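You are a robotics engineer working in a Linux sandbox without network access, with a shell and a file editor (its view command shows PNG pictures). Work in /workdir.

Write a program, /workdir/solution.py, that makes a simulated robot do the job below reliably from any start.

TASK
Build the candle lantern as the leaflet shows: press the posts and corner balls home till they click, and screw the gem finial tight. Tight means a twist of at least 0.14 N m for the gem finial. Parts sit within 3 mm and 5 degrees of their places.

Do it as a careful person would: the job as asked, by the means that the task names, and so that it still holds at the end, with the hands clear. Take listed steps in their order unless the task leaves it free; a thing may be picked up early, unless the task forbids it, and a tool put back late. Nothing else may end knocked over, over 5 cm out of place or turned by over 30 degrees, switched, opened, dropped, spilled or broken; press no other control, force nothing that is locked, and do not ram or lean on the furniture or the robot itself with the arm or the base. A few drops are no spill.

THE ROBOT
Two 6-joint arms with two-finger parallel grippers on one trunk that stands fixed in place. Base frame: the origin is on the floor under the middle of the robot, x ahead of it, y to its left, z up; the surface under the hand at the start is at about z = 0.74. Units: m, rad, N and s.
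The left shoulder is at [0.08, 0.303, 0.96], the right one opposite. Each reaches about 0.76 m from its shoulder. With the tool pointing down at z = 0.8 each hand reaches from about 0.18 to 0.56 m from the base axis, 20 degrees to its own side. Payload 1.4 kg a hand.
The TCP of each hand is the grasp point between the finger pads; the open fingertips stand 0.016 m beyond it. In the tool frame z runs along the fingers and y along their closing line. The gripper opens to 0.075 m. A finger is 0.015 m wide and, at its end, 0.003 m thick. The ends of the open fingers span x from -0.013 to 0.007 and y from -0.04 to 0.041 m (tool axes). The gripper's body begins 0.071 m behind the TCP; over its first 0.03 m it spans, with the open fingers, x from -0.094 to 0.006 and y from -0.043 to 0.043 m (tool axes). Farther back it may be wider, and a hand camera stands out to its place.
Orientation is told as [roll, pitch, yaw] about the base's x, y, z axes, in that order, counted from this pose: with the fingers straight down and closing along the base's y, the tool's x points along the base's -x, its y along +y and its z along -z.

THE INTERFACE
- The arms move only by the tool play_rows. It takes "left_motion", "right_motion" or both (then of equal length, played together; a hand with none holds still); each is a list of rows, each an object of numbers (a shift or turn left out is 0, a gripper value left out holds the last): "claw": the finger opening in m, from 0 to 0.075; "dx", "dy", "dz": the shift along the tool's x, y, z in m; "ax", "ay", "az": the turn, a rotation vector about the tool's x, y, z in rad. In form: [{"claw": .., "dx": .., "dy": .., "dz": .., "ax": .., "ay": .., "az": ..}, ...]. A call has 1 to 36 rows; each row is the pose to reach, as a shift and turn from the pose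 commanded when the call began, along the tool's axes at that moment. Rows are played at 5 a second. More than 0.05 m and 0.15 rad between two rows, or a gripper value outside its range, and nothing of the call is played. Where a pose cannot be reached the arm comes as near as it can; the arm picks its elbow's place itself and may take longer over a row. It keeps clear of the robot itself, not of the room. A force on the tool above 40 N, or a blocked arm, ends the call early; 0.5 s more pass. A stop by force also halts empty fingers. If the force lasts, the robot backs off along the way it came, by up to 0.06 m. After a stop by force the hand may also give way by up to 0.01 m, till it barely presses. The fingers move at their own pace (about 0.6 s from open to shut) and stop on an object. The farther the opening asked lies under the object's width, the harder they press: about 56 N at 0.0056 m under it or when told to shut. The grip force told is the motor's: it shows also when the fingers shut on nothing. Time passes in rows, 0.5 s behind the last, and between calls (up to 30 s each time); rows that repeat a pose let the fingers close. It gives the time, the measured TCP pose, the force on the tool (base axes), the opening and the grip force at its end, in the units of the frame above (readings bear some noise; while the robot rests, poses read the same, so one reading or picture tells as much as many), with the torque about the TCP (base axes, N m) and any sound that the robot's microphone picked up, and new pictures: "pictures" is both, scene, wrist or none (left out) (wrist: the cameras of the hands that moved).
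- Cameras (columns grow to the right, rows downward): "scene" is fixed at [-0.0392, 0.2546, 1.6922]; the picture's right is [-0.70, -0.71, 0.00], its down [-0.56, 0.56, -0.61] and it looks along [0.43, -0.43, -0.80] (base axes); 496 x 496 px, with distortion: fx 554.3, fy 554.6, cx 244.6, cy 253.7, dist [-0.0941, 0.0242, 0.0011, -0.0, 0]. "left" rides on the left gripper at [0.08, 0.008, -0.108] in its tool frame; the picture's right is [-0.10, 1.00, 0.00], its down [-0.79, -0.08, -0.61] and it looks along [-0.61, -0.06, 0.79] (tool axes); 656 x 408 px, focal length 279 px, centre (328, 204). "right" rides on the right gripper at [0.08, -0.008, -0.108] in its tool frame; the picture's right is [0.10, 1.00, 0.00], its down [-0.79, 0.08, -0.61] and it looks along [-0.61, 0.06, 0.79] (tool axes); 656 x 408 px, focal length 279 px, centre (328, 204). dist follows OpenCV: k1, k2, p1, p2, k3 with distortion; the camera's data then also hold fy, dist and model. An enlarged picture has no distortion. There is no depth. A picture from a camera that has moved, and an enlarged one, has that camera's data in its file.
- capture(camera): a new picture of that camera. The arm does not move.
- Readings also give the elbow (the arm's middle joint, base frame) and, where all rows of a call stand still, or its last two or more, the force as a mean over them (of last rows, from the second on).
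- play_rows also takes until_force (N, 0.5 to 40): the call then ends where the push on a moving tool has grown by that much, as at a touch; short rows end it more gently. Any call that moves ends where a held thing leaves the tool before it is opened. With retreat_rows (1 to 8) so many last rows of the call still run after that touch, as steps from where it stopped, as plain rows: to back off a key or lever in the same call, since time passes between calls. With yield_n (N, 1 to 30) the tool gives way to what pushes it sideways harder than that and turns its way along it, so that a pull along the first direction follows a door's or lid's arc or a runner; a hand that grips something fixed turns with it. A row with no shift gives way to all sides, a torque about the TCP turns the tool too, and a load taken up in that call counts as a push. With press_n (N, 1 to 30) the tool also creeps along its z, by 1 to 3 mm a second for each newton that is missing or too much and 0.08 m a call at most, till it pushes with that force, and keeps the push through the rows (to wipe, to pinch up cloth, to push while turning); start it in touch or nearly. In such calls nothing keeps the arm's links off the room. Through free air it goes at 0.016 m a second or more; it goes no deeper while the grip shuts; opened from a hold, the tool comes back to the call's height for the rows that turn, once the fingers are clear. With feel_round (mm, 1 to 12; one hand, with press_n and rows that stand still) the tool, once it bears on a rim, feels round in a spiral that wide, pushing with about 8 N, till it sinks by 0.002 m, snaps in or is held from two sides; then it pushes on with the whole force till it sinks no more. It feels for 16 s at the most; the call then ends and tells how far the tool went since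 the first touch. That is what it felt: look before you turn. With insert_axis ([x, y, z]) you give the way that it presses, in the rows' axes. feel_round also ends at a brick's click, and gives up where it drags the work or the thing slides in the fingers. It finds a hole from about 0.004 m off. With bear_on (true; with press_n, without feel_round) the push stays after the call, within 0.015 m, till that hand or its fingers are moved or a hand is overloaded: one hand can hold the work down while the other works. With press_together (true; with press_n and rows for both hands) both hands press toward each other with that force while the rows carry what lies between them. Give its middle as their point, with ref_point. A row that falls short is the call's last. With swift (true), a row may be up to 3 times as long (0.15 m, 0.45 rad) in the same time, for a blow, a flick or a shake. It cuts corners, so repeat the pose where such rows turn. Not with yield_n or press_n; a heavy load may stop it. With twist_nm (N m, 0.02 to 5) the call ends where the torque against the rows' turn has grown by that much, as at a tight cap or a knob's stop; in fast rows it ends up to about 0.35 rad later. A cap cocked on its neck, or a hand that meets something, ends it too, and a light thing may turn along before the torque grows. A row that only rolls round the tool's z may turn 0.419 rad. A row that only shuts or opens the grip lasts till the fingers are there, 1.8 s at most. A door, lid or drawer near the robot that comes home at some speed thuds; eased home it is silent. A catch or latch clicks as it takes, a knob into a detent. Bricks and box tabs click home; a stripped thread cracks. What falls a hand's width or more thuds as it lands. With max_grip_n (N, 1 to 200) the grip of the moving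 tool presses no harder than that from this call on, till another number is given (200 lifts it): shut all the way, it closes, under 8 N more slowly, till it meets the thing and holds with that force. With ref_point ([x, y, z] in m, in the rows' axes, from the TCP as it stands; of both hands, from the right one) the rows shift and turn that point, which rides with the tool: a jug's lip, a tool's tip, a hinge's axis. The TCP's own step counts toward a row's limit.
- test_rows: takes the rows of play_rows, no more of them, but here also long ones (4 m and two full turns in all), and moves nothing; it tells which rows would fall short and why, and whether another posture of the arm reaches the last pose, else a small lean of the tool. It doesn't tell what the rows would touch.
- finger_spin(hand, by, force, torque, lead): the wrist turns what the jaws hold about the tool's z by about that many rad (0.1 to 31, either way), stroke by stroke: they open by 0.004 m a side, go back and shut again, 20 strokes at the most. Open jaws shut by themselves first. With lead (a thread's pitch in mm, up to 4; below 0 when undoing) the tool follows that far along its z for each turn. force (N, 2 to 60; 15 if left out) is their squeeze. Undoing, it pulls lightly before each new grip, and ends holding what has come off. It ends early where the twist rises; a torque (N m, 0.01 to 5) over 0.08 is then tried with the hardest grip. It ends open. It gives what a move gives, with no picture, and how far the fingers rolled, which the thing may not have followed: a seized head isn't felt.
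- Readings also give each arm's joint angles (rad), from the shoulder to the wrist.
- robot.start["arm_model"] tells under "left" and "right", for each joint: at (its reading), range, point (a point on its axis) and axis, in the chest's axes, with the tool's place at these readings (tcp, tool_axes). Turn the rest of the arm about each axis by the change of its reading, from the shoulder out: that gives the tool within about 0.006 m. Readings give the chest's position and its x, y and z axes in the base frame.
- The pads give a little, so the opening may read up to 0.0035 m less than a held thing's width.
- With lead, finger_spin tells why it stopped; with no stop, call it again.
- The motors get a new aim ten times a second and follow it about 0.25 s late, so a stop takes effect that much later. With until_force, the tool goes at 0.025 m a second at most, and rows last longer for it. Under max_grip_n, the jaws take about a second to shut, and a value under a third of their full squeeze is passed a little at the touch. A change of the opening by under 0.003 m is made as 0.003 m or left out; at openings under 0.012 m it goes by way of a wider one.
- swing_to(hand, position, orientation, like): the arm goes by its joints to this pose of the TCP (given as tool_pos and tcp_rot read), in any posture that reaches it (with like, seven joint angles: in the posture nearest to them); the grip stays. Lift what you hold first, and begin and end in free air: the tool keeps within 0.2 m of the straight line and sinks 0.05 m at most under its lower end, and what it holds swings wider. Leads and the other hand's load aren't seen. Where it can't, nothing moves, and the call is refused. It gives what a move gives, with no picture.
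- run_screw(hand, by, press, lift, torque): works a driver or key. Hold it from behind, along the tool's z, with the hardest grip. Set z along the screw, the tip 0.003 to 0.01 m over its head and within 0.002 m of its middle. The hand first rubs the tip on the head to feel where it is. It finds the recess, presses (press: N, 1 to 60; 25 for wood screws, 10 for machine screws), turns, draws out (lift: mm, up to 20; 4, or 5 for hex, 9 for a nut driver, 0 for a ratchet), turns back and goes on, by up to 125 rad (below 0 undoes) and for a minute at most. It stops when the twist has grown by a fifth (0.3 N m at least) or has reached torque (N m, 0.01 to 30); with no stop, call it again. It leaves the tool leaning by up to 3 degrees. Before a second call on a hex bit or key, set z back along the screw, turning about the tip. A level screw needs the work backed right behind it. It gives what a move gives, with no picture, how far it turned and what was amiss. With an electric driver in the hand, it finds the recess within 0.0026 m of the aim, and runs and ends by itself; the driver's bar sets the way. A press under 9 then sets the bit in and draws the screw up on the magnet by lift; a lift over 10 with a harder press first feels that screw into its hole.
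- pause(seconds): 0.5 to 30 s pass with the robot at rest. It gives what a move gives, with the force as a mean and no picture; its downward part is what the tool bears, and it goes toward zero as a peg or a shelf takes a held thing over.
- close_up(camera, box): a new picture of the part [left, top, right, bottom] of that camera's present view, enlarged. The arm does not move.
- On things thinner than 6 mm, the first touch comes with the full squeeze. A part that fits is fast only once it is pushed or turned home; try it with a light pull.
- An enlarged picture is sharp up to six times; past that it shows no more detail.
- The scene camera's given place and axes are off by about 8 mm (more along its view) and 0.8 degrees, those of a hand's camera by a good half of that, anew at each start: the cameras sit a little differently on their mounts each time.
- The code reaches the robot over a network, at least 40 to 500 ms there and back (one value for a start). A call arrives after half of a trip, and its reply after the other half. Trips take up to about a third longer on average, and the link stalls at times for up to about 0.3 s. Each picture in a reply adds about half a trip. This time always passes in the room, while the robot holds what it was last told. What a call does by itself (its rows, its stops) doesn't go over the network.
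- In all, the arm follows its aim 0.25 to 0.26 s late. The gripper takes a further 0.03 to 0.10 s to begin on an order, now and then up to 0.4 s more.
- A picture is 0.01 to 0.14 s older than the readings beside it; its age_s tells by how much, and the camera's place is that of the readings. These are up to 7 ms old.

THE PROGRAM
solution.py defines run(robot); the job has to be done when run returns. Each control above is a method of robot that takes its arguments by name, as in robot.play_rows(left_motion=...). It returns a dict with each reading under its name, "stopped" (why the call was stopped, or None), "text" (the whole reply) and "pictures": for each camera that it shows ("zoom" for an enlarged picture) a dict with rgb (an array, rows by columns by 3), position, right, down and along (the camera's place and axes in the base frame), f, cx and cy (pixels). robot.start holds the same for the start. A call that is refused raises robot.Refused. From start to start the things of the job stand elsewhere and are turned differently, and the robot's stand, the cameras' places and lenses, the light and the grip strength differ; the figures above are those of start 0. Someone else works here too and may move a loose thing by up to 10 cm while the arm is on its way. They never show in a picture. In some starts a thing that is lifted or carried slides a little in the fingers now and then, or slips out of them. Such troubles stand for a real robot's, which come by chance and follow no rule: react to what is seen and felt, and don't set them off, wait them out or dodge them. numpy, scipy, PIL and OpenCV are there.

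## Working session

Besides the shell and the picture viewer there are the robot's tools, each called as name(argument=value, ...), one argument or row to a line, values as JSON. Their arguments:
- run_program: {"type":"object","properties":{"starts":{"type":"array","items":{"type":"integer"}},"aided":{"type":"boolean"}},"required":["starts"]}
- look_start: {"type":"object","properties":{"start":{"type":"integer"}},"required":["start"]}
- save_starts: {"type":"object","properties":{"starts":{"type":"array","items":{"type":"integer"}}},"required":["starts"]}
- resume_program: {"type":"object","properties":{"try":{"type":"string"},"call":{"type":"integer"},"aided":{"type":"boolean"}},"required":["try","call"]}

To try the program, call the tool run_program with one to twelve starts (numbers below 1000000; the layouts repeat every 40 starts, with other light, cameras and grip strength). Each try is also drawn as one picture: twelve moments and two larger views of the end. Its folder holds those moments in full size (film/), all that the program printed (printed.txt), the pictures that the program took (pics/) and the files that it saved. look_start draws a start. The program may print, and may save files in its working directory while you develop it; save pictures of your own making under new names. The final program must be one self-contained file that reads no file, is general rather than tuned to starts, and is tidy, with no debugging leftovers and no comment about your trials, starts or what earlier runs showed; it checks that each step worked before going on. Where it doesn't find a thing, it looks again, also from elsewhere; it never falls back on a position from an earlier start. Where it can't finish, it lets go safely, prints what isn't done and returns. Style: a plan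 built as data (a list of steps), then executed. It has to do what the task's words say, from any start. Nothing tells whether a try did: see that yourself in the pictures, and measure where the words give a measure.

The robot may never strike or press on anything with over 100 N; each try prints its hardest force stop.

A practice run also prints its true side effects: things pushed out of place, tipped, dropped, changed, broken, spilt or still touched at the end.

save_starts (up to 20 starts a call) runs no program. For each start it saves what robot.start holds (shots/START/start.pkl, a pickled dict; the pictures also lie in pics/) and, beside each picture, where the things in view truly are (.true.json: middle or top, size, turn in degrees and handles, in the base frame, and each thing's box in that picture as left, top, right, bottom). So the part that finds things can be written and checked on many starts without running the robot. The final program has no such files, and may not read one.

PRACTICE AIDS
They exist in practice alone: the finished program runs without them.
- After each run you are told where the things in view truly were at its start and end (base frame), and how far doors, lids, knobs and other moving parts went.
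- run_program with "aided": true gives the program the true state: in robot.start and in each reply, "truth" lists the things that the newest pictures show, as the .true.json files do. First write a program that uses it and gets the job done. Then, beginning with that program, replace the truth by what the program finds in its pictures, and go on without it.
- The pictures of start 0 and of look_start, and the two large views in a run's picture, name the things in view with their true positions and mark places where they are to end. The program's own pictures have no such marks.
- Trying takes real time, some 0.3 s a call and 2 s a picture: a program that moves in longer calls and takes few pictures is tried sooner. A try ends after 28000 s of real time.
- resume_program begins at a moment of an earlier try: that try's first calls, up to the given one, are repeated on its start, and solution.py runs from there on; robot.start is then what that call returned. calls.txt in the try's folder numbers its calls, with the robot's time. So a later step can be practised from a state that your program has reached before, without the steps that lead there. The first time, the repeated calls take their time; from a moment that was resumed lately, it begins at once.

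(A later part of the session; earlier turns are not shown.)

```bash
cd /workdir; cat src/a_geom.py src/b_shape.py src/c_parts.py
```

```text
import collections
import functools
import itertools
import math
import re

import cv2
import numpy as np
from scipy.linalg import block_diag
from scipy.sparse.csgraph import dijkstra
from scipy.spatial import ConvexHull
from scipy.spatial.transform import Rotation

# ---------------------------------------------------------------------------
# Poses
# ---------------------------------------------------------------------------

MM = 0.001
DEG = math.pi / 180
UP = np.array([0.0, 0.0, 1.0])
FINGERS_DOWN = np.diag([-1.0, 1.0, -1.0])


def unit(v):
    v = np.asarray(v, float)
    return v / np.maximum(np.linalg.norm(v, axis=-1, keepdims=True), 1e-12)


def turn(vector):
    return cv2.Rodrigues(np.asarray(vector, float))[0]


def turn_of(R):
    return Rotation.from_matrix(R).as_rotvec()


def pose(p=(0, 0, 0), R=None):
    T = np.eye(4)
    T[:3, 3] = p
    if R is not None:
        T[:3, :3] = R
    return T


def yawed(angle):
    return pose(R=turn(UP * angle))


def inv(T):
    return pose(-T[:3, :3].T @ T[:3, 3], T[:3, :3].T)


def moved(T, points):
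    return np.asarray(points, float) @ T[:3, :3].T + T[:3, 3]


def raised(T, height):
    return pose(UP * height) @ T


def lifted(height):
    return lambda T: raised(T, height)


def backed(distance):
    """Takes tool poses back along their own z."""
    return lambda T: T @ pose((0, 0, -distance))


def swivelled(angle, point):
    """A turn of the room about the vertical through a point."""
    return pose(point) @ yawed(angle) @ pose(-np.asarray(point))


def nudged(T, step):
    """T shifted by step[:3] and turned by step[3:] about its own origin, in the outer axes."""
    return pose(T[:3, 3] + step[:3], turn(step[3:]) @ T[:3, :3])


def gap(A, B):
    """The step that nudges B onto A."""
    return np.r_[A[:3, 3] - B[:3, 3], turn_of(A[:3, :3] @ B[:3, :3].T)]


def between(start, end, stride, angle):
    """Poses that lead from start to end in even steps of at most this length and angle."""
    step = gap(end, start)
    count = math.ceil(max(np.linalg.norm(step[:3]) / stride, np.linalg.norm(step[3:]) / angle, 0.1))
    return [nudged(start, step * (k + 1) / count) for k in range(count)]


def likeness(tools, T):
    """Near 1 for the poses that are much like T, falling to 0."""
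    apart = np.linalg.norm(tools[..., :3, 3] - T[:3, 3], axis=-1)
    return np.exp(-(apart / 0.2) ** 2 - (3 - (tools[..., :3, :3] * T[:3, :3]).sum((-1, -2))) / 0.3)


def cross_matrix(v):
    return np.array([[0, -v[2], v[1]], [v[2], 0, -v[0]], [-v[1], v[0], 0]])


def yaw_of(T):
    return math.atan2(T[1, 0] - T[0, 1], T[0, 0] + T[1, 1])


def tilt_of(T):
    return math.acos(np.clip(T[2, 2], -1, 1))


def tool_pose(p, yaw=0.0, tilt=0.0, lean=0.0):
    """Fingers down, then leant about the finger width, tilted away from the camera, and yawed."""
    return pose(p, turn([0, 0, yaw]) @ turn([0, -tilt, 0]) @ turn([lean, 0, 0]) @ FINGERS_DOWN)


def spread(shift, angle):
    """A pose covariance from standard deviations."""
    return np.diag(np.r_[np.broadcast_to(shift, 3), np.broadcast_to(angle, 3)] ** 2)


# ---------------------------------------------------------------------------
# Shapes: edges for the cameras, convex solids for occlusion and clearance
# ---------------------------------------------------------------------------

def hull_planes(corners):
    planes = ConvexHull(corners).equations
    return planes[np.unique(np.round(planes, 5), axis=0, return_index=True)[1]]


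def box_corners(x, y, z):
    return np.array(list(itertools.product(x, y, z)), float)


class Shape:
    """Built from profiles given in mm as (half width, height, weight of that rim), bottom to top
    along the outside; a rim of weight 0 is not looked for."""

    def __init__(self, spacing=2.0):
        self.spacing = spacing
        self.marks = np.zeros((0, 14))
        self.cones, self.spheres, self.solids, self.corners = [], [], [], []

    def line(self, a, b, normal_a, normal_b, weight=1.0, dark=0):
        """dark: +1 if the side of normal_b looks darker than that of normal_a, -1 if lighter."""
        a, b = np.array(a, float), np.array(b, float)
        length = np.linalg.norm(b - a)
        count = max(1, round(length / self.spacing))
        share = weight * min(1.0, length / count / self.spacing)
        tangent = unit(b - a)
        if np.dot(np.cross(normal_a, normal_b), tangent) < 0:
            tangent = -tangent
        rest = np.r_[tangent, unit(normal_a), unit(normal_b), share, dark]
        if weight > 0:
            at = a + np.outer((np.arange(count) + 0.5) / count, b - a)
            self.marks = np.vstack([self.marks, np.c_[at * MM, np.tile(rest, (count, 1))]])
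        return self

    def lathe(self, profile, sides=0, at=(0, 0), ribs=1.0, stretch=(1, 1), dark=0, phase=0.5):
        """A body of revolution (sides=0) or a prism with that many sides."""
        count = sides or max(12, round(2 * math.pi * max(p[0] for p in profile) / self.spacing))
        angles = (np.arange(count + 1) + phase) * 2 * math.pi / count
        ring = np.c_[np.cos(angles), np.sin(angles)]
        faces = unit(ring[1:] + ring[:-1])
        ring = ring / math.cos(math.pi / count) * stretch
        slopes = [unit([q[1] - p[1], p[0] - q[0]]) for p, q in zip(profile, profile[1:])]

        def corner(level, k):
            return np.r_[at + ring[k] * profile[level][0], profile[level][1]]

        def normal(level, k):
            return np.r_[faces[k % count] * slopes[level][0], slopes[level][1]]

        for level, k in itertools.product(range(1, len(profile) - 1), range(count)):
            self.line(corner(level, k), corner(level, k + 1), normal(level - 1, k), normal(level, k),
                      profile[level][2], dark)
        for level, (p, q) in enumerate(zip(profile, profile[1:])):
            if p[1] == q[1] or not ribs:
                continue
            if sides:
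                for k in range(count):
                    self.line(corner(level, k), corner(level + 1, k), normal(level, k - 1), normal(level, k), ribs)
            elif q[1] > p[1]:
                self.cones.append((np.array(at) * MM, np.array([p[:2], q[:2]]) * MM, ribs))
        return self

    def solid(self, corners):
        corners = np.array(corners, float) * MM
        self.solids.append(hull_planes(corners))
        self.corners.append(corners)
        return self

    def block(self, profile, sides=12, at=(0, 0), phase=0.5):
        angles = (np.arange(sides) + phase) * 2 * math.pi / sides
        ring = np.c_[np.cos(angles), np.sin(angles)] / (math.cos(math.pi / sides) if sides < 12 else 1)
        return self.solid([np.r_[at + r * point, z] for r, z in profile for point in ring])

    def box(self, x, y, z, top=1.0, foot=0.2, ribs=0.3):
        profile = [(0, z[0], 0), (1, z[0], foot), (1, z[1], top), (0, z[1], 0)]
        self.lathe(profile, 4, (np.mean(x), np.mean(y)), ribs, (np.ptp(x) / 2, np.ptp(y) / 2))
        return self.solid(box_corners(x, y, z))

    def add(self, other, T):
        marks = other.marks.copy()
        marks[:, :12] = (marks[:, :12].reshape(-1, 3) @ T[:3, :3].T).reshape(-1, 12)
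        marks[:, :3] += T[:3, 3]
        self.marks = np.vstack([self.marks, marks * np.r_[np.ones(12), other.spacing / self.spacing, 1]])
        for corners in other.corners:
            self.solid(moved(T, corners) / MM)
        return self

    def edges(self, eye):
        """Points, tangents, weights and dark sides of the edges turned towards an eye (own frame)."""
        m = self.marks
        sight = unit(eye - m[:, :3])
        facing_a, facing_b = (m[:, 6:9] * sight).sum(1), (m[:, 9:12] * sight).sum(1)
        keep = np.maximum(facing_a, facing_b) > 0.02
        sliver = (np.minimum(facing_a, facing_b) > 0) & (np.minimum(facing_a, facing_b) < 0.08)
        found = [np.c_[m[:, :6], m[:, 12] * np.where(sliver, 0.3, 1), m[:, 13]][keep]]
        for at, ((r0, z0), (r1, z1)), weight in self.cones:
            out, up = unit([z1 - z0, r0 - r1])
            flat = eye[:2] - at
            cosine = (out * r0 - up * (eye[2] - z0)) / (out * np.linalg.norm(flat) + 1e-12)
            if abs(cosine) < 0.95:
                count = max(1, round((z1 - z0) / MM / self.spacing))
                for side in (1, -1):
                    angle = math.atan2(flat[1], flat[0]) + side * math.acos(cosine)
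                    way = np.array([math.cos(angle), math.sin(angle)])
                    a, b = np.r_[at + r0 * way, z0], np.r_[at + r1 * way, z1]
                    points = a + np.outer((np.arange(count) + 0.5) / count, b - a)
                    found.append(np.c_[points, np.tile(np.r_[unit(b - a), weight, 0], (count, 1))])
        for radius, cut in self.spheres:
            distance = np.linalg.norm(eye)
            a = unit(np.cross(eye, np.eye(3)[np.argmin(np.abs(eye))]))
            b = np.cross(eye / distance, a)
            angles = np.linspace(0, 2 * math.pi, 72, endpoint=False)[:, None]
            rim = np.cos(angles) * a + np.sin(angles) * b
            points = eye * (radius / distance) ** 2 + rim * radius * math.sqrt(1 - (radius / distance) ** 2)
            found.append(np.c_[points, np.cross(eye / distance, rim), np.ones(72), np.zeros(72)][points[:, 2] > cut])
        found = np.vstack(found)
        return found[:, :3], found[:, 3:6], found[:, 6], found[:, 7]

    def hides(self, eye, points, margin=-0.25 * MM):
        """Which points lie behind or inside the solids, grown by the margin (own frame)."""
        hidden = np.zeros(len(points), bool)
        for planes in self.solids:
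            at_eye = planes[:, :3] @ eye + planes[:, 3] - margin
            at_point = points @ planes[:, :3].T + planes[:, 3] - margin
            crossing = at_eye / np.where(at_eye == at_point, 1e-12, at_eye - at_point)
            enter = np.where((at_eye > 0) & (at_point <= 0), crossing, 0).max(1)
            leave = np.where((at_eye <= 0) & (at_point > 0), crossing, 1).min(1)
            hidden |= (enter < leave) & ~((at_eye > 0) & (at_point > 0)).any(1)
        return hidden

    def distance(self, points):
        """A lower bound of each point's distance to the solids, negative inside (own frame)."""
        return np.min([(points @ planes[:, :3].T + planes[:, 3]).max(1) for planes in self.solids], axis=0)


# ---------------------------------------------------------------------------
# The kit (mm; each part's z is up as it sits in the lantern)
# ---------------------------------------------------------------------------

TABLE = 0.74
MAT = 8 * MM
CORNERS = np.array([(1, 1), (-1, 1), (-1, -1), (1, -1)])
QUARTERS = [turn(UP * k * math.pi / 2) for k in range(4)]
RACK_PLACES = (-102, -34, 34, 102)
X, Y, Z = np.eye(3)


def plinth_shape():
    s = Shape().lathe([(66, 2, 0), (70, 7, 0.5), (66, 11, 0), (66, 20, 1), (0, 20, 0)], 4, ribs=0)
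    s.lathe([(66, 20, 0), (31.9, 20, 0.2), (31.9, 25.5, 0.6), (27.1, 25.5, 0.6), (27.1, 20, 0)], ribs=0)
    for corner in CORNERS:
        s.lathe([(9, 20, 0), (5.3, 20, 2), (5.3, 10, 0)], 4, 50 * corner, ribs=0, dark=1)
    return s.block([(66, 0), (66, 20)], 4).block([(70, 0), (70, 9)], 4).block([(31.9, 20), (31.9, 25.5)])


def cup_shape():
    s = Shape().lathe([(24.5, 0, 0), (26, 1.5, 0.7), (26, 24, 1), (21.1, 24, 1), (19.7, 22, 0.4), (19.7, 4, 0)])
    return s.block([(26, 0), (26, 24)])


def candle_shape():
    s = Shape().lathe([(17.3, 0, 0), (19, 1.7, 1), (19, 46.5, 1), (0, 46.5, 0)])
    s.lathe([(2, 48, 0), (4.3, 53.5, 0), (0.7, 67, 0)])
    return s.block([(19, 0), (19, 46)]).block([(3.5, 46), (0.5, 67)], 4)


def post_shape():
    s = Shape()
    for R in QUARTERS:
        s.line(R @ (9, 9, 0), R @ (9, 9, 100), R @ X, R @ Y)
        for out, side in (R.T[:2], R.T[1::-1]):
            foot, flare, mouth = 9 * out + 2 * side, 9 * out + 2 * side + 96 * Z, 9 * out + 3.5 * side + 100 * Z
            s.line(foot, flare, out, -side, 0.7).line(flare, mouth, out, Z / 2 - side)
            s.line(mouth, 9 * (out + side) + 100 * Z, out, Z, 2).line(mouth, 3.5 * (out + side) + 100 * Z, Z, Z / 2 - side, 2)
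            s.line(foot, 9 * (out + side), out, -Z, 2)
        s.solid(np.vstack([box_corners((2, 9), (2, 9), (0, 96)), box_corners((3.5, 9), (3.5, 9), (100,))]) @ R.T)
    s.lathe([(9, 100, 0), (3.9, 100, 1), (3.9, 105, 0), (2.2, 106.7, 1), (0, 106.7, 0)]).block([(3.9, 100), (3.9, 105), (2.2, 107)])
    s.lathe([(0, -10, 0), (3.5, -10, 1), (5, -8.5, 1), (5, 0, 0)], 4)
    return s.block([(3.5, -10), (5, -8.5), (5, 0)], 4).block([(4, 0), (4, 100)], 4)


def pane_shape():
    s = Shape(3).box((-44, 44), (-1.5, 1.5), (0, 98), 1, 1, 1)
    window = np.array([(-36, 0, 8), (36, 0, 8), (36, 0, 90), (-36, 0, 90)])
    for face, (a, b) in itertools.product((Y, -Y), zip(window, np.roll(window, -1, 0))):
        s.line(a + 1.5 * face, b + 1.5 * face, face, face + 0.01 * (49 * Z - (a + b) / 2), 0.5)
    return s


def frame_shape():
    s = Shape().lathe([(37, 14.3, 0), (37, 0, 0.3), (64, 0, 0.5), (64, 14.3, 1), (37, 14.3, 1), (37, 0, 0)], 4, ribs=0.5)
    for corner, R in zip(CORNERS, QUARTERS):
        s.lathe([(9, 14.3, 0), (2.9, 14.3, 1), (2.9, 20.3, 0), (2, 21.5, 1), (0, 21.5, 0)], 0, 53 * corner)
        s.solid(box_corners((37, 64), (-64, 64), (0, 14)) @ R.T).block([(2.9, 14), (2.9, 21.7)], 4, 53 * corner)
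    return s


def ball_shape():
    s = Shape(1).lathe([(3.2, 0, 0), (3.2, -7, 0.5), (4.2, -8, 1), (8.26, -8, 1), (11.5, -2, 0)], ribs=0)
    s.spheres.append((11.5 * MM, -8 * MM))
    return s.block([(8.26, -8), (11, -3), (11, 3), (8, 8), (3, 11)])


def roof_shape():
    s = Shape().lathe([(0, 0, 0), (40, 0, 0.5), (40, 4, 1), (15, 22, 0.7), (15, 38, 1), (0, 38, 0)], 4)
    s.lathe([(9, 38, 0), (2.4, 38, 1), (2.4, 46, 0), (1.8, 47, 0.5), (0, 47, 0)]).block([(2.2, 38), (2.2, 47)], 4)
    return s.block([(40, 0), (40, 4), (15, 22)], 4).block([(15, 22), (15, 38)], 4).block([(36, -6), (36, 0)], 4)


def finial_shape():
    profile = [(8.4, 0), (13, 5), (13, 16), (7.5, 24.1)]
    s = Shape(1.5).lathe([(4, 0, 0)] + [(*p, 1) for p in profile] + [(0, 24.1, 0)], 8)
    return s.lathe([(3.3, 3, 0), (3.3, 0.1, 1.5), (3.8, 0, 0.7), (7, 0, 0)], 8, ribs=0, dark=-1).block(profile, 8)


def rack_shape():
    """The tray of the walls; its origin is on the table, in the middle of the row of posts."""
    s = Shape(6).box((-142, 149), (-29, 188), (0, 8), ribs=0).box((149, 155), (-29, 187), (0, 35), 0.3, 0, 0.3)
    s.box((-123.5, 123.5), (-15, 15), (8, 20), 0.7)
    for x, side in itertools.product(RACK_PLACES, (1, -1)):
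        s.box((x + 2.2 * side, x + 10 * side)[::side], (75, 164), (8, 24.5), 0.5, 0.1)
    return s


def tray_shape():
    return Shape(6).box((-145, 145), (-128.5, 128.5), (0, 8), ribs=0).box((145, 151), (-128.5, 128.5), (0, 32), 0.3, 0, 0.3)


# A finger's sections: z, the x of its back edge, and the y of its inner and outer face.
FINGER = np.array([(16, -6.5, 0, 2.8), (-11, -30, 0.8, 7.6), (-25, -53, 1.7, 13.5), (-35, -95, 2.4, 17.6),
                   (-50, -95, 3, 24)])
FINGER_FRONT = 5.6


@functools.lru_cache(maxsize=None)
def hand_shape(opening):
    """The gripper at an opening in whole tenths of a mm; its edges are those that its own camera sees."""
    s = Shape()
    for side in (1, -1):
        def at(x, y, z):
            return x, side * (y + opening / 20), z
        for a, b, other, weight in (((0, 16), (2.8, 16), Z, 3), ((2.8, 16), (7.6, -11), side * Y, 1),
                                    ((7.6, -11), (19.7, -40), side * Y, 1), ((0, 16), (0.8, -11), -side * Y, 0.3),
                                    ((0.8, -11), (2.7, -40), -side * Y, 0.3)):
            s.line(at(FINGER_FRONT, *a), at(FINGER_FRONT, *b), X, other, weight)
        s.line(at(-6.5, 0, 16), at(-30.3, 0.7, -12), -side * Y, Z - X).line(at(-6.5, 0, 16), at(FINGER_FRONT, 0, 16), -side * Y, Z)
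        for pair in zip(FINGER, FINGER[1:]):
            s.solid([at(x, y, z) for z, back, *faces in pair for x in (back, FINGER_FRONT) for y in faces])
    half = max(46, opening / 20 + 24)
    s.solid(box_corners((-97, 8), (-half, half), (-85, -50))).solid(box_corners((-97, -10), (-33, 33), (-200, -85)))
    return s


@functools.lru_cache(maxsize=None)
def hand_hull(opening):
    """The gripper with its camera, at an opening in whole mm."""
    s = Shape().add(hand_shape(10 * opening), np.eye(4))
    return s.solid(box_corners((64, 104), (-22, 22), (-134, -92))).solid(box_corners((-10, 70), (-10, 10), (-140, -110)))


# Colours as ranges of warmth, (red - blue) / (red + blue), and of brightness relative to the table.
TEAL, GOLD, SLATE = (-1, -0.25, 0.15, 9), (0.36, 1, 0.2, 9), (-0.3, 0.04, 0.2, 0.95)
PALE, GREY, TOP = (-0.12, 0.16, 0.66, 9), (-0.15, 0.15, 0.3, 9), (0.03, 1, 0.65, 9)


class Kind:
    """spins: how many turns about z look the same (0: round). rests: the tilt, height and roll of each way that it
    can lie. It is gripped along its y, where it is width thick, at one of the pinches (x, y, z, cost), with the
    fingertips reaching depth beyond. entry: how far above its seat it comes clear. drop: how far above its place it
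    may be let go."""

    def __init__(self, shape, spins, tint, rests=((0, 0),), width=0, pinches=(), depth=0, entry=0, leans=(0,),
                 twists=(0,), core=None, drop=0):
        self.shape, self.spins, self.tint, self.width, self.entry = shape, spins, tint, width * MM, entry * MM
        self.drop, self.stands = drop * MM, rests[0][0] == 0
        self.deep = entry > 50                              # it slides a long way down between guides
        self.narrowest = max(self.width - 3.5 * MM, MM)     # the least that the soft pads read when they hold it
        self.rests = [pose(UP * height * MM, turn(Y * tilt * DEG) @ turn(UP * sum(roll) * DEG))
                      for tilt, height, *roll in rests]
        self.corners = np.vstack(shape.corners)
        self.middle = (self.corners.min(0) + self.corners.max(0)) / 2
        self.radius = np.linalg.norm(self.corners - self.middle, axis=1).max()
        inside = np.random.default_rng(0).uniform(self.corners.min(0), self.corners.max(0), (2000, 3))
        self.core = inside[shape.distance(inside) < -MM][:30] if core is None else np.array(core) * MM
        self.turns = np.array([yawed(a) for a in np.linspace(0, 2 * math.pi, spins or 24, endpoint=False)])
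        self.pad = np.array([-2, 0, FINGER[0, 0] - depth]) * MM
        self.top = max((pinch[2] * MM for pinch in pinches), default=0) + self.pad[2]
        ways = list(itertools.product(pinches, twists, np.arange(-180, 180, 12), leans))
        self.grasps = np.array([tool_pose(np.array(pinch[:3]) * MM, *np.radians(angles)) @ pose(-self.pad)
                                for pinch, *angles in ways])
        self.awkward = np.array([pinch[3] + (lean / 22) ** 2 for pinch, _, _, lean in ways])

    def yaws(self, rest, step):
        """The turns about the vertical that are worth telling apart when it lies in this way."""
        upright = abs(rest[2, 2]) > 0.99
        span = {0: 0, 1: 40 * DEG}.get(self.spins, 2 * math.pi / max(self.spins, 1)) if upright else 2 * math.pi
        count = max(1, math.ceil(span / step))
        return (np.arange(count) - count // 2) * span / count


PANE_BORDER = [(x, 0, z) for x in range(-40, 41, 10) for z in (54, 74, 94) if abs(x) == 40 or z == 94]
PANE_PINCHES = [(0, 0, 86, 1), (-14, 0, 76, 0), (14, 0, 76, 0), (-26, 0, 86, 2), (26, 0, 86, 2)]
PLINTH = Kind(plinth_shape(), 4, PALE, ((0, 0),), 63.8, [(0, 0, 23, 0)], 2, 8, twists=range(0, 360, 15))
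PLINTH.turns = PLINTH.turns[:1]     # it keeps its heading when it is moved
CUP = Kind(cup_shape(), 0, GOLD, ((0, 0), (180, 24), (90, 26)), 52, [(0, 0, 16, 0)], 9, 5)
CANDLE = Kind(candle_shape(), 0, PALE, ((0, 0), (90, 19)), 38, [(0, 0, 33, 0), (0, 0, 14, 0.5)], 9, 21)
POST = Kind(post_shape(), 4, GREY, ((90, 9),), 18, [(0, 0, 78, 0), (0, 0, 89, 1), (0, 0, 45, 3)], 8, 10)
MIRROR, PANE = (Kind(pane_shape(), 2, tint, ((90, 1.5, 90),), 3, PANE_PINCHES, 10, 98, core=PANE_BORDER)
                for tint in (GOLD, GREY))
FRAME = Kind(frame_shape(), 4, PALE, ((0, 0),), 27, [(0, y, z, z / 2 - 4) for y in (50.5, -50.5) for z in (8, 10)], 5, 7)
BALL = Kind(ball_shape(), 0, GREY, ((0, 9),), 23, [(0, 0, 0, 0)], 4.5, 8, (0, -14, 14, -28, 28), drop=2)
ROOF = Kind(roof_shape(), 4, (-0.12, 0.16, 0.45, 9), ((0, 6),), 30, [(0, 0, 31, 0)], 6, 7)
FINIAL = Kind(finial_shape(), 8, TEAL, ((0, 0), (180, 24), (90, 13), (124.2, 19.8), (47.4, 6.2)), 27.5, [(0, 0, 11, 0)], 6, 3)

POST_HOLES = [pose((x * MM, 0, 20 * MM)) for x in RACK_PLACES]
PANE_SLOTS = [pose((x * MM, 120 * MM, MAT), QUARTERS[1]) for x in RACK_PLACES]
TRAY = Kind(tray_shape(), 1, SLATE)
RACK = Kind(rack_shape(), 1, SLATE, core=list(itertools.product(range(-130, 131, 30), (-24, 30, 55, 178), (8,))))
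FULL_RACK = Kind(functools.reduce(lambda shape, hole: shape.add(POST.shape, hole), POST_HOLES, rack_shape()), 1, SLATE,
                 core=RACK.core / MM)
FLAT = (PLINTH, TRAY, RACK, FULL_RACK)
```

```bash
cd /workdir; cat src/d_vision.py
```

```text
# ---------------------------------------------------------------------------
# Pictures and the fitting of shapes to them
# ---------------------------------------------------------------------------

DIRECTIONS = 12


class Lens:
    """A camera's pinhole data and its place as the robot reads it."""

    def __init__(self, data):
        self.height, self.width = np.shape(data["rgb"])[:2]
        self.f, self.centre = float(data["f"]), np.float32([data["cx"], data["cy"]]) - 0.5
        axes = np.array([data["right"], data["down"], data["along"]]).T
        self.read_pose = pose(data["position"], Rotation.from_matrix(axes).as_matrix())

    def project(self, points):
        return points[..., :2] / np.maximum(points[..., 2:], 1e-3) * self.f + self.centre

    def rays(self, pixels):
        flat = (np.asarray(pixels, float) - self.centre) / self.f
        return unit(np.concatenate([flat, np.ones(flat.shape[:-1] + (1,))], -1))

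    def shows(self, points, border=3):
        u, v = np.moveaxis(self.project(points), -1, 0)
        return ((points[..., 2] > 0.03) & (u > border) & (v > border)
                & (u < self.width - 1 - border) & (v < self.height - 1 - border))


class Picture(Lens):
    """One picture with the edge maps derived from it."""

    def __init__(self, data, level=160.0):
        super().__init__(data)
        self.level = level
        self.rgb = np.asarray(data["rgb"], np.float32)
        self.soft = cv2.GaussianBlur(self.rgb, (0, 0), 0.8)
        wide = cv2.GaussianBlur(self.rgb, (0, 0), 1.2)
        self.slopes = [cv2.Sobel(wide, cv2.CV_32F, 1 - k, k) / 8 for k in (0, 1)]
        steepness = np.sqrt((self.slopes[0] ** 2 + self.slopes[1] ** 2).mean(2))
        self.floor = float(np.clip(2.2 * np.median(steepness), 1.5, 4.0))
        self.maps = {}

    def sample(self, pixels):
        pixels = np.asarray(pixels, np.float32)
        return cv2.remap(self.soft, pixels.reshape(len(pixels), -1, 2), None, cv2.INTER_LINEAR,
                         borderMode=cv2.BORDER_REPLICATE).reshape(pixels.shape[:-1] + (3,))

    def share(self, tint, pixels):
        """The share of the pixels (last axis but one) that have this tint."""
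        if tint not in self.maps:
            red, _, blue = np.moveaxis(self.soft, 2, 0)
            warmth, light = (red - blue) / (red + blue + 10), self.soft.mean(2) / self.level
            self.maps[tint] = (warmth > tint[0]) & (warmth < tint[1]) & (light > tint[2]) & (light < tint[3])
        u, v = np.moveaxis(np.rint(pixels).astype(np.int32), -1, 0)
        inside = (u >= 0) & (v >= 0) & (u < self.width) & (v < self.height)
        return (self.maps[tint].take(v * self.width + u, mode="clip") & inside).sum(-1) / np.maximum(inside.sum(-1), 1)

    def edge_maps(self, slack):
        """Per direction, how well an edge within about slack pixels stands out from its surroundings."""
        if 0 not in self.maps:
            xx, yy, xy = ((a * b).mean(2) for a, b in ((self.slopes[0],) * 2, (self.slopes[1],) * 2, self.slopes))
            root = np.sqrt((xx - yy) ** 2 + 4 * xy ** 2)
            strength = root / (root + self.floor ** 2)
            angle = np.arctan2(2 * xy, xx - yy)
            self.maps[0] = np.array([strength * np.maximum(np.cos(angle - 2 * math.pi * k / DIRECTIONS), 0) ** 4
                                     for k in range(DIRECTIONS)], np.float32)
        if slack not in self.maps:
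            disc = cv2.getStructuringElement(cv2.MORPH_ELLIPSE, (2 * (slack // 2) + 1,) * 2)
            near = [cv2.GaussianBlur(cv2.dilate(m, disc), (0, 0), 0.5 * slack) for m in self.maps[0]]
            self.maps[slack] = np.array([m - 0.5 * cv2.blur(m, (8 * slack + 15,) * 2) for m in near])
        return self.maps[slack]

    def edge_score(self, slack, pixels, directions):
        u, v = np.rint(pixels[..., 0]).astype(np.int32), np.rint(pixels[..., 1]).astype(np.int32)
        inside = (u >= 0) & (v >= 0) & (u < self.width) & (v < self.height)
        index = (directions * self.height + v) * self.width + u
        return self.edge_maps(slack).take(index, mode="clip") * inside


def direction_bins(normals):
    return np.rint(np.arctan2(normals[..., 1], normals[..., 0]) * DIRECTIONS / math.pi).astype(np.int32) % DIRECTIONS


class Outline:
    """The edges of a shape at pose T that a camera can see, as they would lie in a picture."""

    def __init__(self, picture, camera, shape, T, screens=(), limit=500):
        self.picture = picture
        eye, to_camera = camera[:3, 3], inv(camera)
        own_eye = moved(inv(T), eye)
        points, tangents, weights, dark = shape.edges(own_eye)
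        self.whole = weights.sum()
        keep = np.flatnonzero(picture.shows(moved(to_camera @ T, points), 5))
        keep = keep[~shape.hides(own_eye, points[keep])]
        for screen, place, margin in screens:
            keep = keep[~screen.hides(moved(inv(place), eye), moved(inv(place) @ T, points[keep]), margin)]
        self.seen = weights[keep].sum()
        everywhere = picture.project(moved(to_camera @ T, points[keep])).astype(np.float32)
        if len(keep) > limit:
            keep = keep[np.linspace(0, len(keep) - 1, limit).astype(int)]
        self.points, self.weights, self.dark = points[keep], weights[keep], dark[keep]
        world = moved(T, self.points)
        c = moved(to_camera, world)
        self.pixels = picture.project(c)
        lens = np.zeros((len(c), 2, 3))
        lens[:, 0, 0] = lens[:, 1, 1] = 1
        lens[:, :, 2] = -c[:, :2] / c[:, 2:]
        self.scale = picture.f / c[:, 2]
        lens = lens * self.scale[:, None, None] @ to_camera[:3, :3]
        self.flow = np.concatenate([lens, np.cross((world - T[:3, 3])[:, None], lens)], 2)
        along = np.einsum("nij,nj->ni", lens, tangents[keep] @ T[:3, :3].T)
        self.weights = self.weights * np.clip(1.5 * np.linalg.norm(along, axis=1) / self.scale, 0, 1)
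        self.along = unit(along)
        self.normals = self.along[:, ::-1] * [1, -1]
        self.jacobian = np.einsum("ni,nij->nj", self.normals, self.flow)
        aside, ahead = (np.abs(np.float32(way) @ everywhere.T - np.float32((way * self.pixels).sum(1))[:, None])
                        for way in (self.normals, self.along))
        crowded = ((aside > 0.6) & (aside < 3) & (ahead < 0.5 * shape.spacing * MM * self.scale[:, None])).any(1)
        self.weights = self.weights * np.where(crowded, 0.25, 1)

    def candidates(self, reach):
        """Offsets and strengths of the picture's edges on a line across each point."""
        steps = np.arange(-reach - 2, reach + 3.0)
        pixels = (self.pixels[:, None, None] + steps[:, None, None] * self.normals[:, None, None]
                  + np.array([-2.0, 0, 2])[:, None] * self.along[:, None, None])
        colours = self.picture.sample(pixels)
        across = (colours[:, 2:] - colours[:, :-2]).mean(2) / 2
        lengthwise = (colours[:, 1:-1, 2] - colours[:, 1:-1, 0]) / 4
        steep = np.sqrt((across ** 2).mean(2))
        left, mid, right = steep[:, :-2], steep[:, 1:-1], steep[:, 2:]
        offsets = steps[2:-2] + np.clip(0.5 * (left - right) / np.minimum(left - 2 * mid + right, -1e-6), -0.5, 0.5)
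        strength = mid ** 2 / (mid ** 2 + self.picture.floor ** 2 + 6 * (lengthwise[:, 1:-1] ** 2).mean(2))
        wrong_side = self.dark[:, None] * across[:, 1:-1].sum(2) > 0
        strength = strength * ((mid > left) & (mid >= right)) * np.where(wrong_side, 0.15, 1)
        return offsets, strength * (0.6 + 0.4 * mid / (mid.max(1, keepdims=True) + 1e-6))


class Fit:
    """A fitted pose; info is what the pictures alone tell about it, around the point T nudged by pull."""

    def __init__(self, T, info=None, pull=None, support=0.0, seen=0.0, length=0.0, surprise=0.0):
        self.T, self.info, self.pull, self.support, self.seen, self.length = T, info, pull, support, seen, length
        self.score = support - 0.004 * surprise
        self.evidence = length * (self.score - 0.4)


def rough_steps(outlines, cov, wanted):
    """The few most promising steps from the outlines' pose, by a coarse-to-fine random search."""
    flow = np.concatenate([o.flow for o in outlines])
    values, vectors = np.linalg.eigh(cov)
    root = vectors * np.sqrt(np.maximum(values, 0))
    _, travel, axes = np.linalg.svd((flow @ root).reshape(-1, 6) / math.sqrt(len(flow)), full_matrices=False)
    root = root @ axes.T
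    slack = 2
    while np.prod(np.maximum(2.2 * travel / slack, 1)) > 3000:
        slack *= 2
    rng = np.random.default_rng(0)
    cells = np.prod(np.maximum(2.2 * travel / slack, 1))
    draws = rng.normal(size=(int(200 + 3 * cells), 6)) * np.where(travel > slack / 3, 1.25, 0)
    draws[0] = 0
    while True:
        score = 0
        for o in outlines:
            shifts = (draws @ (o.flow @ root).reshape(-1, 6).T).astype(np.float32).reshape(len(draws), -1, 2)
            score = score + o.picture.edge_score(slack, o.pixels + shifts, direction_bins(o.normals)) @ o.weights
        score = score / sum(o.weights.sum() for o in outlines) - 0.004 * (draws ** 2).sum(1)
        draws, best = draws[np.argsort(-score)], []
        while len(draws) and len(best) < (wanted if slack == 1 else 12):
            best.append(draws[0])
            draws = draws[np.linalg.norm((draws - draws[0]) * travel, axis=1) > max(2.5, slack)]
        if slack == 1:
            return [root @ z for z in best]
        jitter = rng.normal(size=(150, 1, 6)) * np.minimum(0.45 * slack / np.maximum(travel, 1e-9), 0.8)
        jitter[0] = 0
        draws, slack = (np.array(best) + jitter).reshape(-1, 6), slack // 2


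def refine(pictures, camera, shape, start, prior, cov, screens):
    """Pulls the shape's edges onto the pictures' edges, from a start within a few pixels."""
    T, stiffness = start, np.linalg.inv(cov)
    for widths in ((2.0, 1.6, 1.3, 1.0), (1.0, 0.8, 0.8, 0.8)):
        outlines = [o for o in (Outline(p, camera, shape, T, screens) for p in pictures) if len(o.points) > 3]
        if not outlines:
            return Fit(T)
        offsets, strength = (np.concatenate(part) for part in zip(*(o.candidates(6) for o in outlines)))
        jacobian, weights, scale = (np.concatenate([getattr(o, name) for o in outlines])
                                    for name in ("jacobian", "weights", "scale"))
        variance = (0.4 ** 2 + (0.08 * MM * scale) ** 2) * max(4, weights.sum() / 30)
        step, away = np.zeros(6), gap(T, prior)
        for width in widths:
            misfit = offsets - (jacobian @ step)[:, None]
            match = strength * np.exp(-0.5 * misfit ** 2 / (width ** 2 + (0.1 * MM * scale[:, None]) ** 2))
            share = match / (match.sum(1, keepdims=True) + 0.15)
            trust = weights * share.sum(1) / variance
            target = (share * offsets).sum(1) / np.maximum(share.sum(1), 1e-9)
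            info, pull = jacobian.T * trust @ jacobian, jacobian.T @ (trust * target)
            step = np.linalg.solve(info + stiffness, pull - stiffness @ away)
        T = nudged(T, step)
    support = weights @ match.max(1) / weights.sum()
    away = gap(T, prior)
    seen = min(1.0, sum(o.seen for o in outlines) / outlines[0].whole)
    return Fit(T, info, pull - info @ step, support, seen, sum(o.seen for o in outlines), away @ stiffness @ away)


def fit_shape(pictures, camera, shape, T, cov, screens=(), tries=3):
    """The pose near T (covariance cov) at which the shape explains the pictures best."""
    outlines = [o for o in (Outline(p, camera, shape, T, screens, 200) for p in pictures) if len(o.points) > 3]
    if not outlines:
        return Fit(T)
    fits = [refine(pictures, camera, shape, nudged(T, step), T, cov, screens)
            for step in rough_steps(outlines, cov, tries)]
    return max(fits, key=lambda fit: fit.score)


def sightings(picture, camera, kind, rests, allowed):
    """(score, pose) of the best places on the table at which the picture shows such a thing, for each way to lie."""
    eye, axes = camera[:3, 3], camera[:3, :3]
    size = kind.radius * picture.f / (1.15 * (eye[2] - TABLE))
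    slack = int(np.clip(2 ** round(math.log2(size / 9)), 1, 8))
    floor = TABLE + (0 if kind in FLAT else MAT / 2)
    pixels = np.mgrid[0:picture.width:slack, 0:picture.height:slack].reshape(2, -1).T
    rays, tiles = picture.rays(pixels) @ axes.T, np.floor(pixels / (0.4 * picture.f)) @ [1, 100]
    found = []
    for number, rest in enumerate(rests):
        spots = eye + rays * (floor + moved(rest, kind.middle)[2] - eye[2]) / np.minimum(rays[:, 2:], -0.05)
        usable = allowed(spots)
        for tile in np.unique(tiles[usable]):
            here = spots[usable & (tiles == tile)]
            shifts = np.float32((here - here.mean(0)) @ axes)[:, None]
            for yaw in kind.yaws(rest, 1.3 * slack / min(size, 90)):
                T = pose(here.mean(0), (yawed(yaw) @ rest)[:3, :3]) @ pose(-kind.middle)
                score = placings(picture, inv(camera) @ T, kind, shifts, slack)
                for _ in range(3):
                    best = score.argmax()
                    found.append((score[best], number, pose(here[best] - here.mean(0)) @ T))
                    score[np.linalg.norm(here - here[best], axis=1) < 0.7 * kind.radius] = 0
    kept = []
    for score, number, T in sorted(found, key=lambda entry: -entry[0])[:300]:
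        middle = moved(T, kind.middle)
        if score > 0 and all(number != n or np.linalg.norm(middle - m) > 0.7 * kind.radius for _, _, n, m in kept):
            kept.append((score, T, number, middle))
    return [entry[:2] for entry in kept]


def placings(picture, view, kind, shifts, slack):
    """How well edges and colour match a thing at this pose in the camera's frame, for each of the shifts."""
    core, score = np.float32(moved(view, kind.core)), np.zeros(len(shifts))
    likely = picture.share(kind.tint, picture.project(core[::4] + shifts)) > 0.3
    if likely.any():
        eye = inv(view)[:3, 3]
        points, tangents, weights, _ = kind.shape.edges(eye)
        marks = np.searchsorted(np.cumsum(weights), (np.arange(60) + 0.5) / 60 * weights.sum())
        marks = marks[~kind.shape.hides(eye, points[marks])]
        seen = np.float32(moved(view, points[marks]))
        along = picture.project(seen + MM * tangents[marks] @ view[:3, :3].T) - picture.project(seen)
        edges = picture.edge_score(slack, picture.project(seen + shifts[likely]), direction_bins(along[:, ::-1] * [1, -1]))
        colour = picture.share(kind.tint, picture.project(core + shifts[likely]))
        score[likely] = (edges.mean(1) + 0.1) * np.minimum(1.25 * colour, 1)
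    return score


def ball_attitudes(picture, camera, T):
    """The two likeliest poses of a ball at T that turn its hole towards the camera, if any do."""
    view = inv(camera) @ T
    steps = np.arange(3000) + 0.5
    ways = np.c_[np.cos(2.4 * steps), np.sin(2.4 * steps), 1 - steps / 1500]
    ways[:, :2] *= np.sqrt(1 - ways[:, 2:] ** 2)
    ways = ways[ways @ unit(view[:3, 3]) < -0.25]
    first = unit(np.cross(ways, (0.6, 0.8, 0)))
    angles = np.linspace(0, 2 * math.pi, 20, endpoint=False)[:, None, None]
    ring = (np.cos(angles) * first + np.sin(angles) * np.cross(ways, first)).transpose(1, 0, 2)
    hole, lip, flat, rim = (picture.project(view[:3, 3] + (8 * ways[:, None] + radius * ring) * MM)
                            for radius in (2, 3.7, 6.2, 8.26))
    slack = 4 if picture.f / view[2, 3] > 3 / MM else 2
    edges = sum(picture.edge_score(slack, circle, direction_bins(
        (np.roll(circle, 1, 1) - np.roll(circle, -1, 1))[..., ::-1] * [1, -1])).mean(1) for circle in (lip, rim)) / 2
    inside, around = (picture.sample(circle).mean(2) for circle in (hole, flat))
    contrast = np.abs(around.mean(1) - inside.mean(1)) / (around.mean(1) + inside.mean(1) + 10)
    score, found = edges + np.minimum(contrast, 0.25) - around.std(1) / around.mean(1), []
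    while len(found) < 2 and score.max() > 0.35:
        way = ways[score.argmax()]
        swing = Rotation.align_vectors([-camera[:3, :3] @ way], [T[:3, 2]])[0]
        found.append(pose(T[:3, 3], swing.as_matrix() @ T[:3, :3]))
        score[ways @ way > 0.97] = 0
    return found


def hole_score(picture, camera, holed, blank):
    """How well the edges of a ball's hole show, less the unevenness of the flat around it."""
    ring = np.array([(r * math.cos(a), r * math.sin(a), -8) for r in (5.2, 6.2, 7.2) for a in np.arange(24) * 15 * DEG])
    flat = picture.sample(picture.project(moved(inv(camera) @ holed.T, ring * MM))).mean(1)
    gain = (holed.support * holed.length - blank.support * blank.length) / max(holed.length - blank.length, 20)
    return gain - 1.5 * min(flat.std() / flat.mean(), 0.15)


def fit_part(picture, camera, body, T, cov, screens, tries=3):
    """As fit_shape; a ball may also have its hole anywhere else."""
    fit = blank = fit_shape([picture], camera, body.shape, T, cov, screens, tries)
    if getattr(body, "kind", None) is not BALL or fit.seen < 0.3:
        return fit
    sight, options = unit(camera[:3, 3] - T[:3, 3]), []
    if sight @ T[:3, 2] < -0.2:
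        swing = Rotation.align_vectors([UP if sight[2] > 0.4 else sight], [T[:3, 2]])[0].as_matrix()
        blank = fit_shape([picture], camera, body.shape, pose(T[:3, 3], swing @ T[:3, :3]), cov, screens, tries)
        hidden = fit.length < blank.length + 20
        options.append((0.25 if hidden else hole_score(picture, camera, fit, blank) + 0.12, fit))
    for there in ball_attitudes(picture, camera, max(fit, blank, key=lambda entry: entry.evidence).T):
        holed = fit_shape([picture], camera, body.shape, there, spread(0.5 * MM, 4 * DEG), screens, 1)
        options.append((hole_score(picture, camera, holed, blank), holed))
    return max(options + [(0.24, blank)], key=lambda option: option[0])[1]
```

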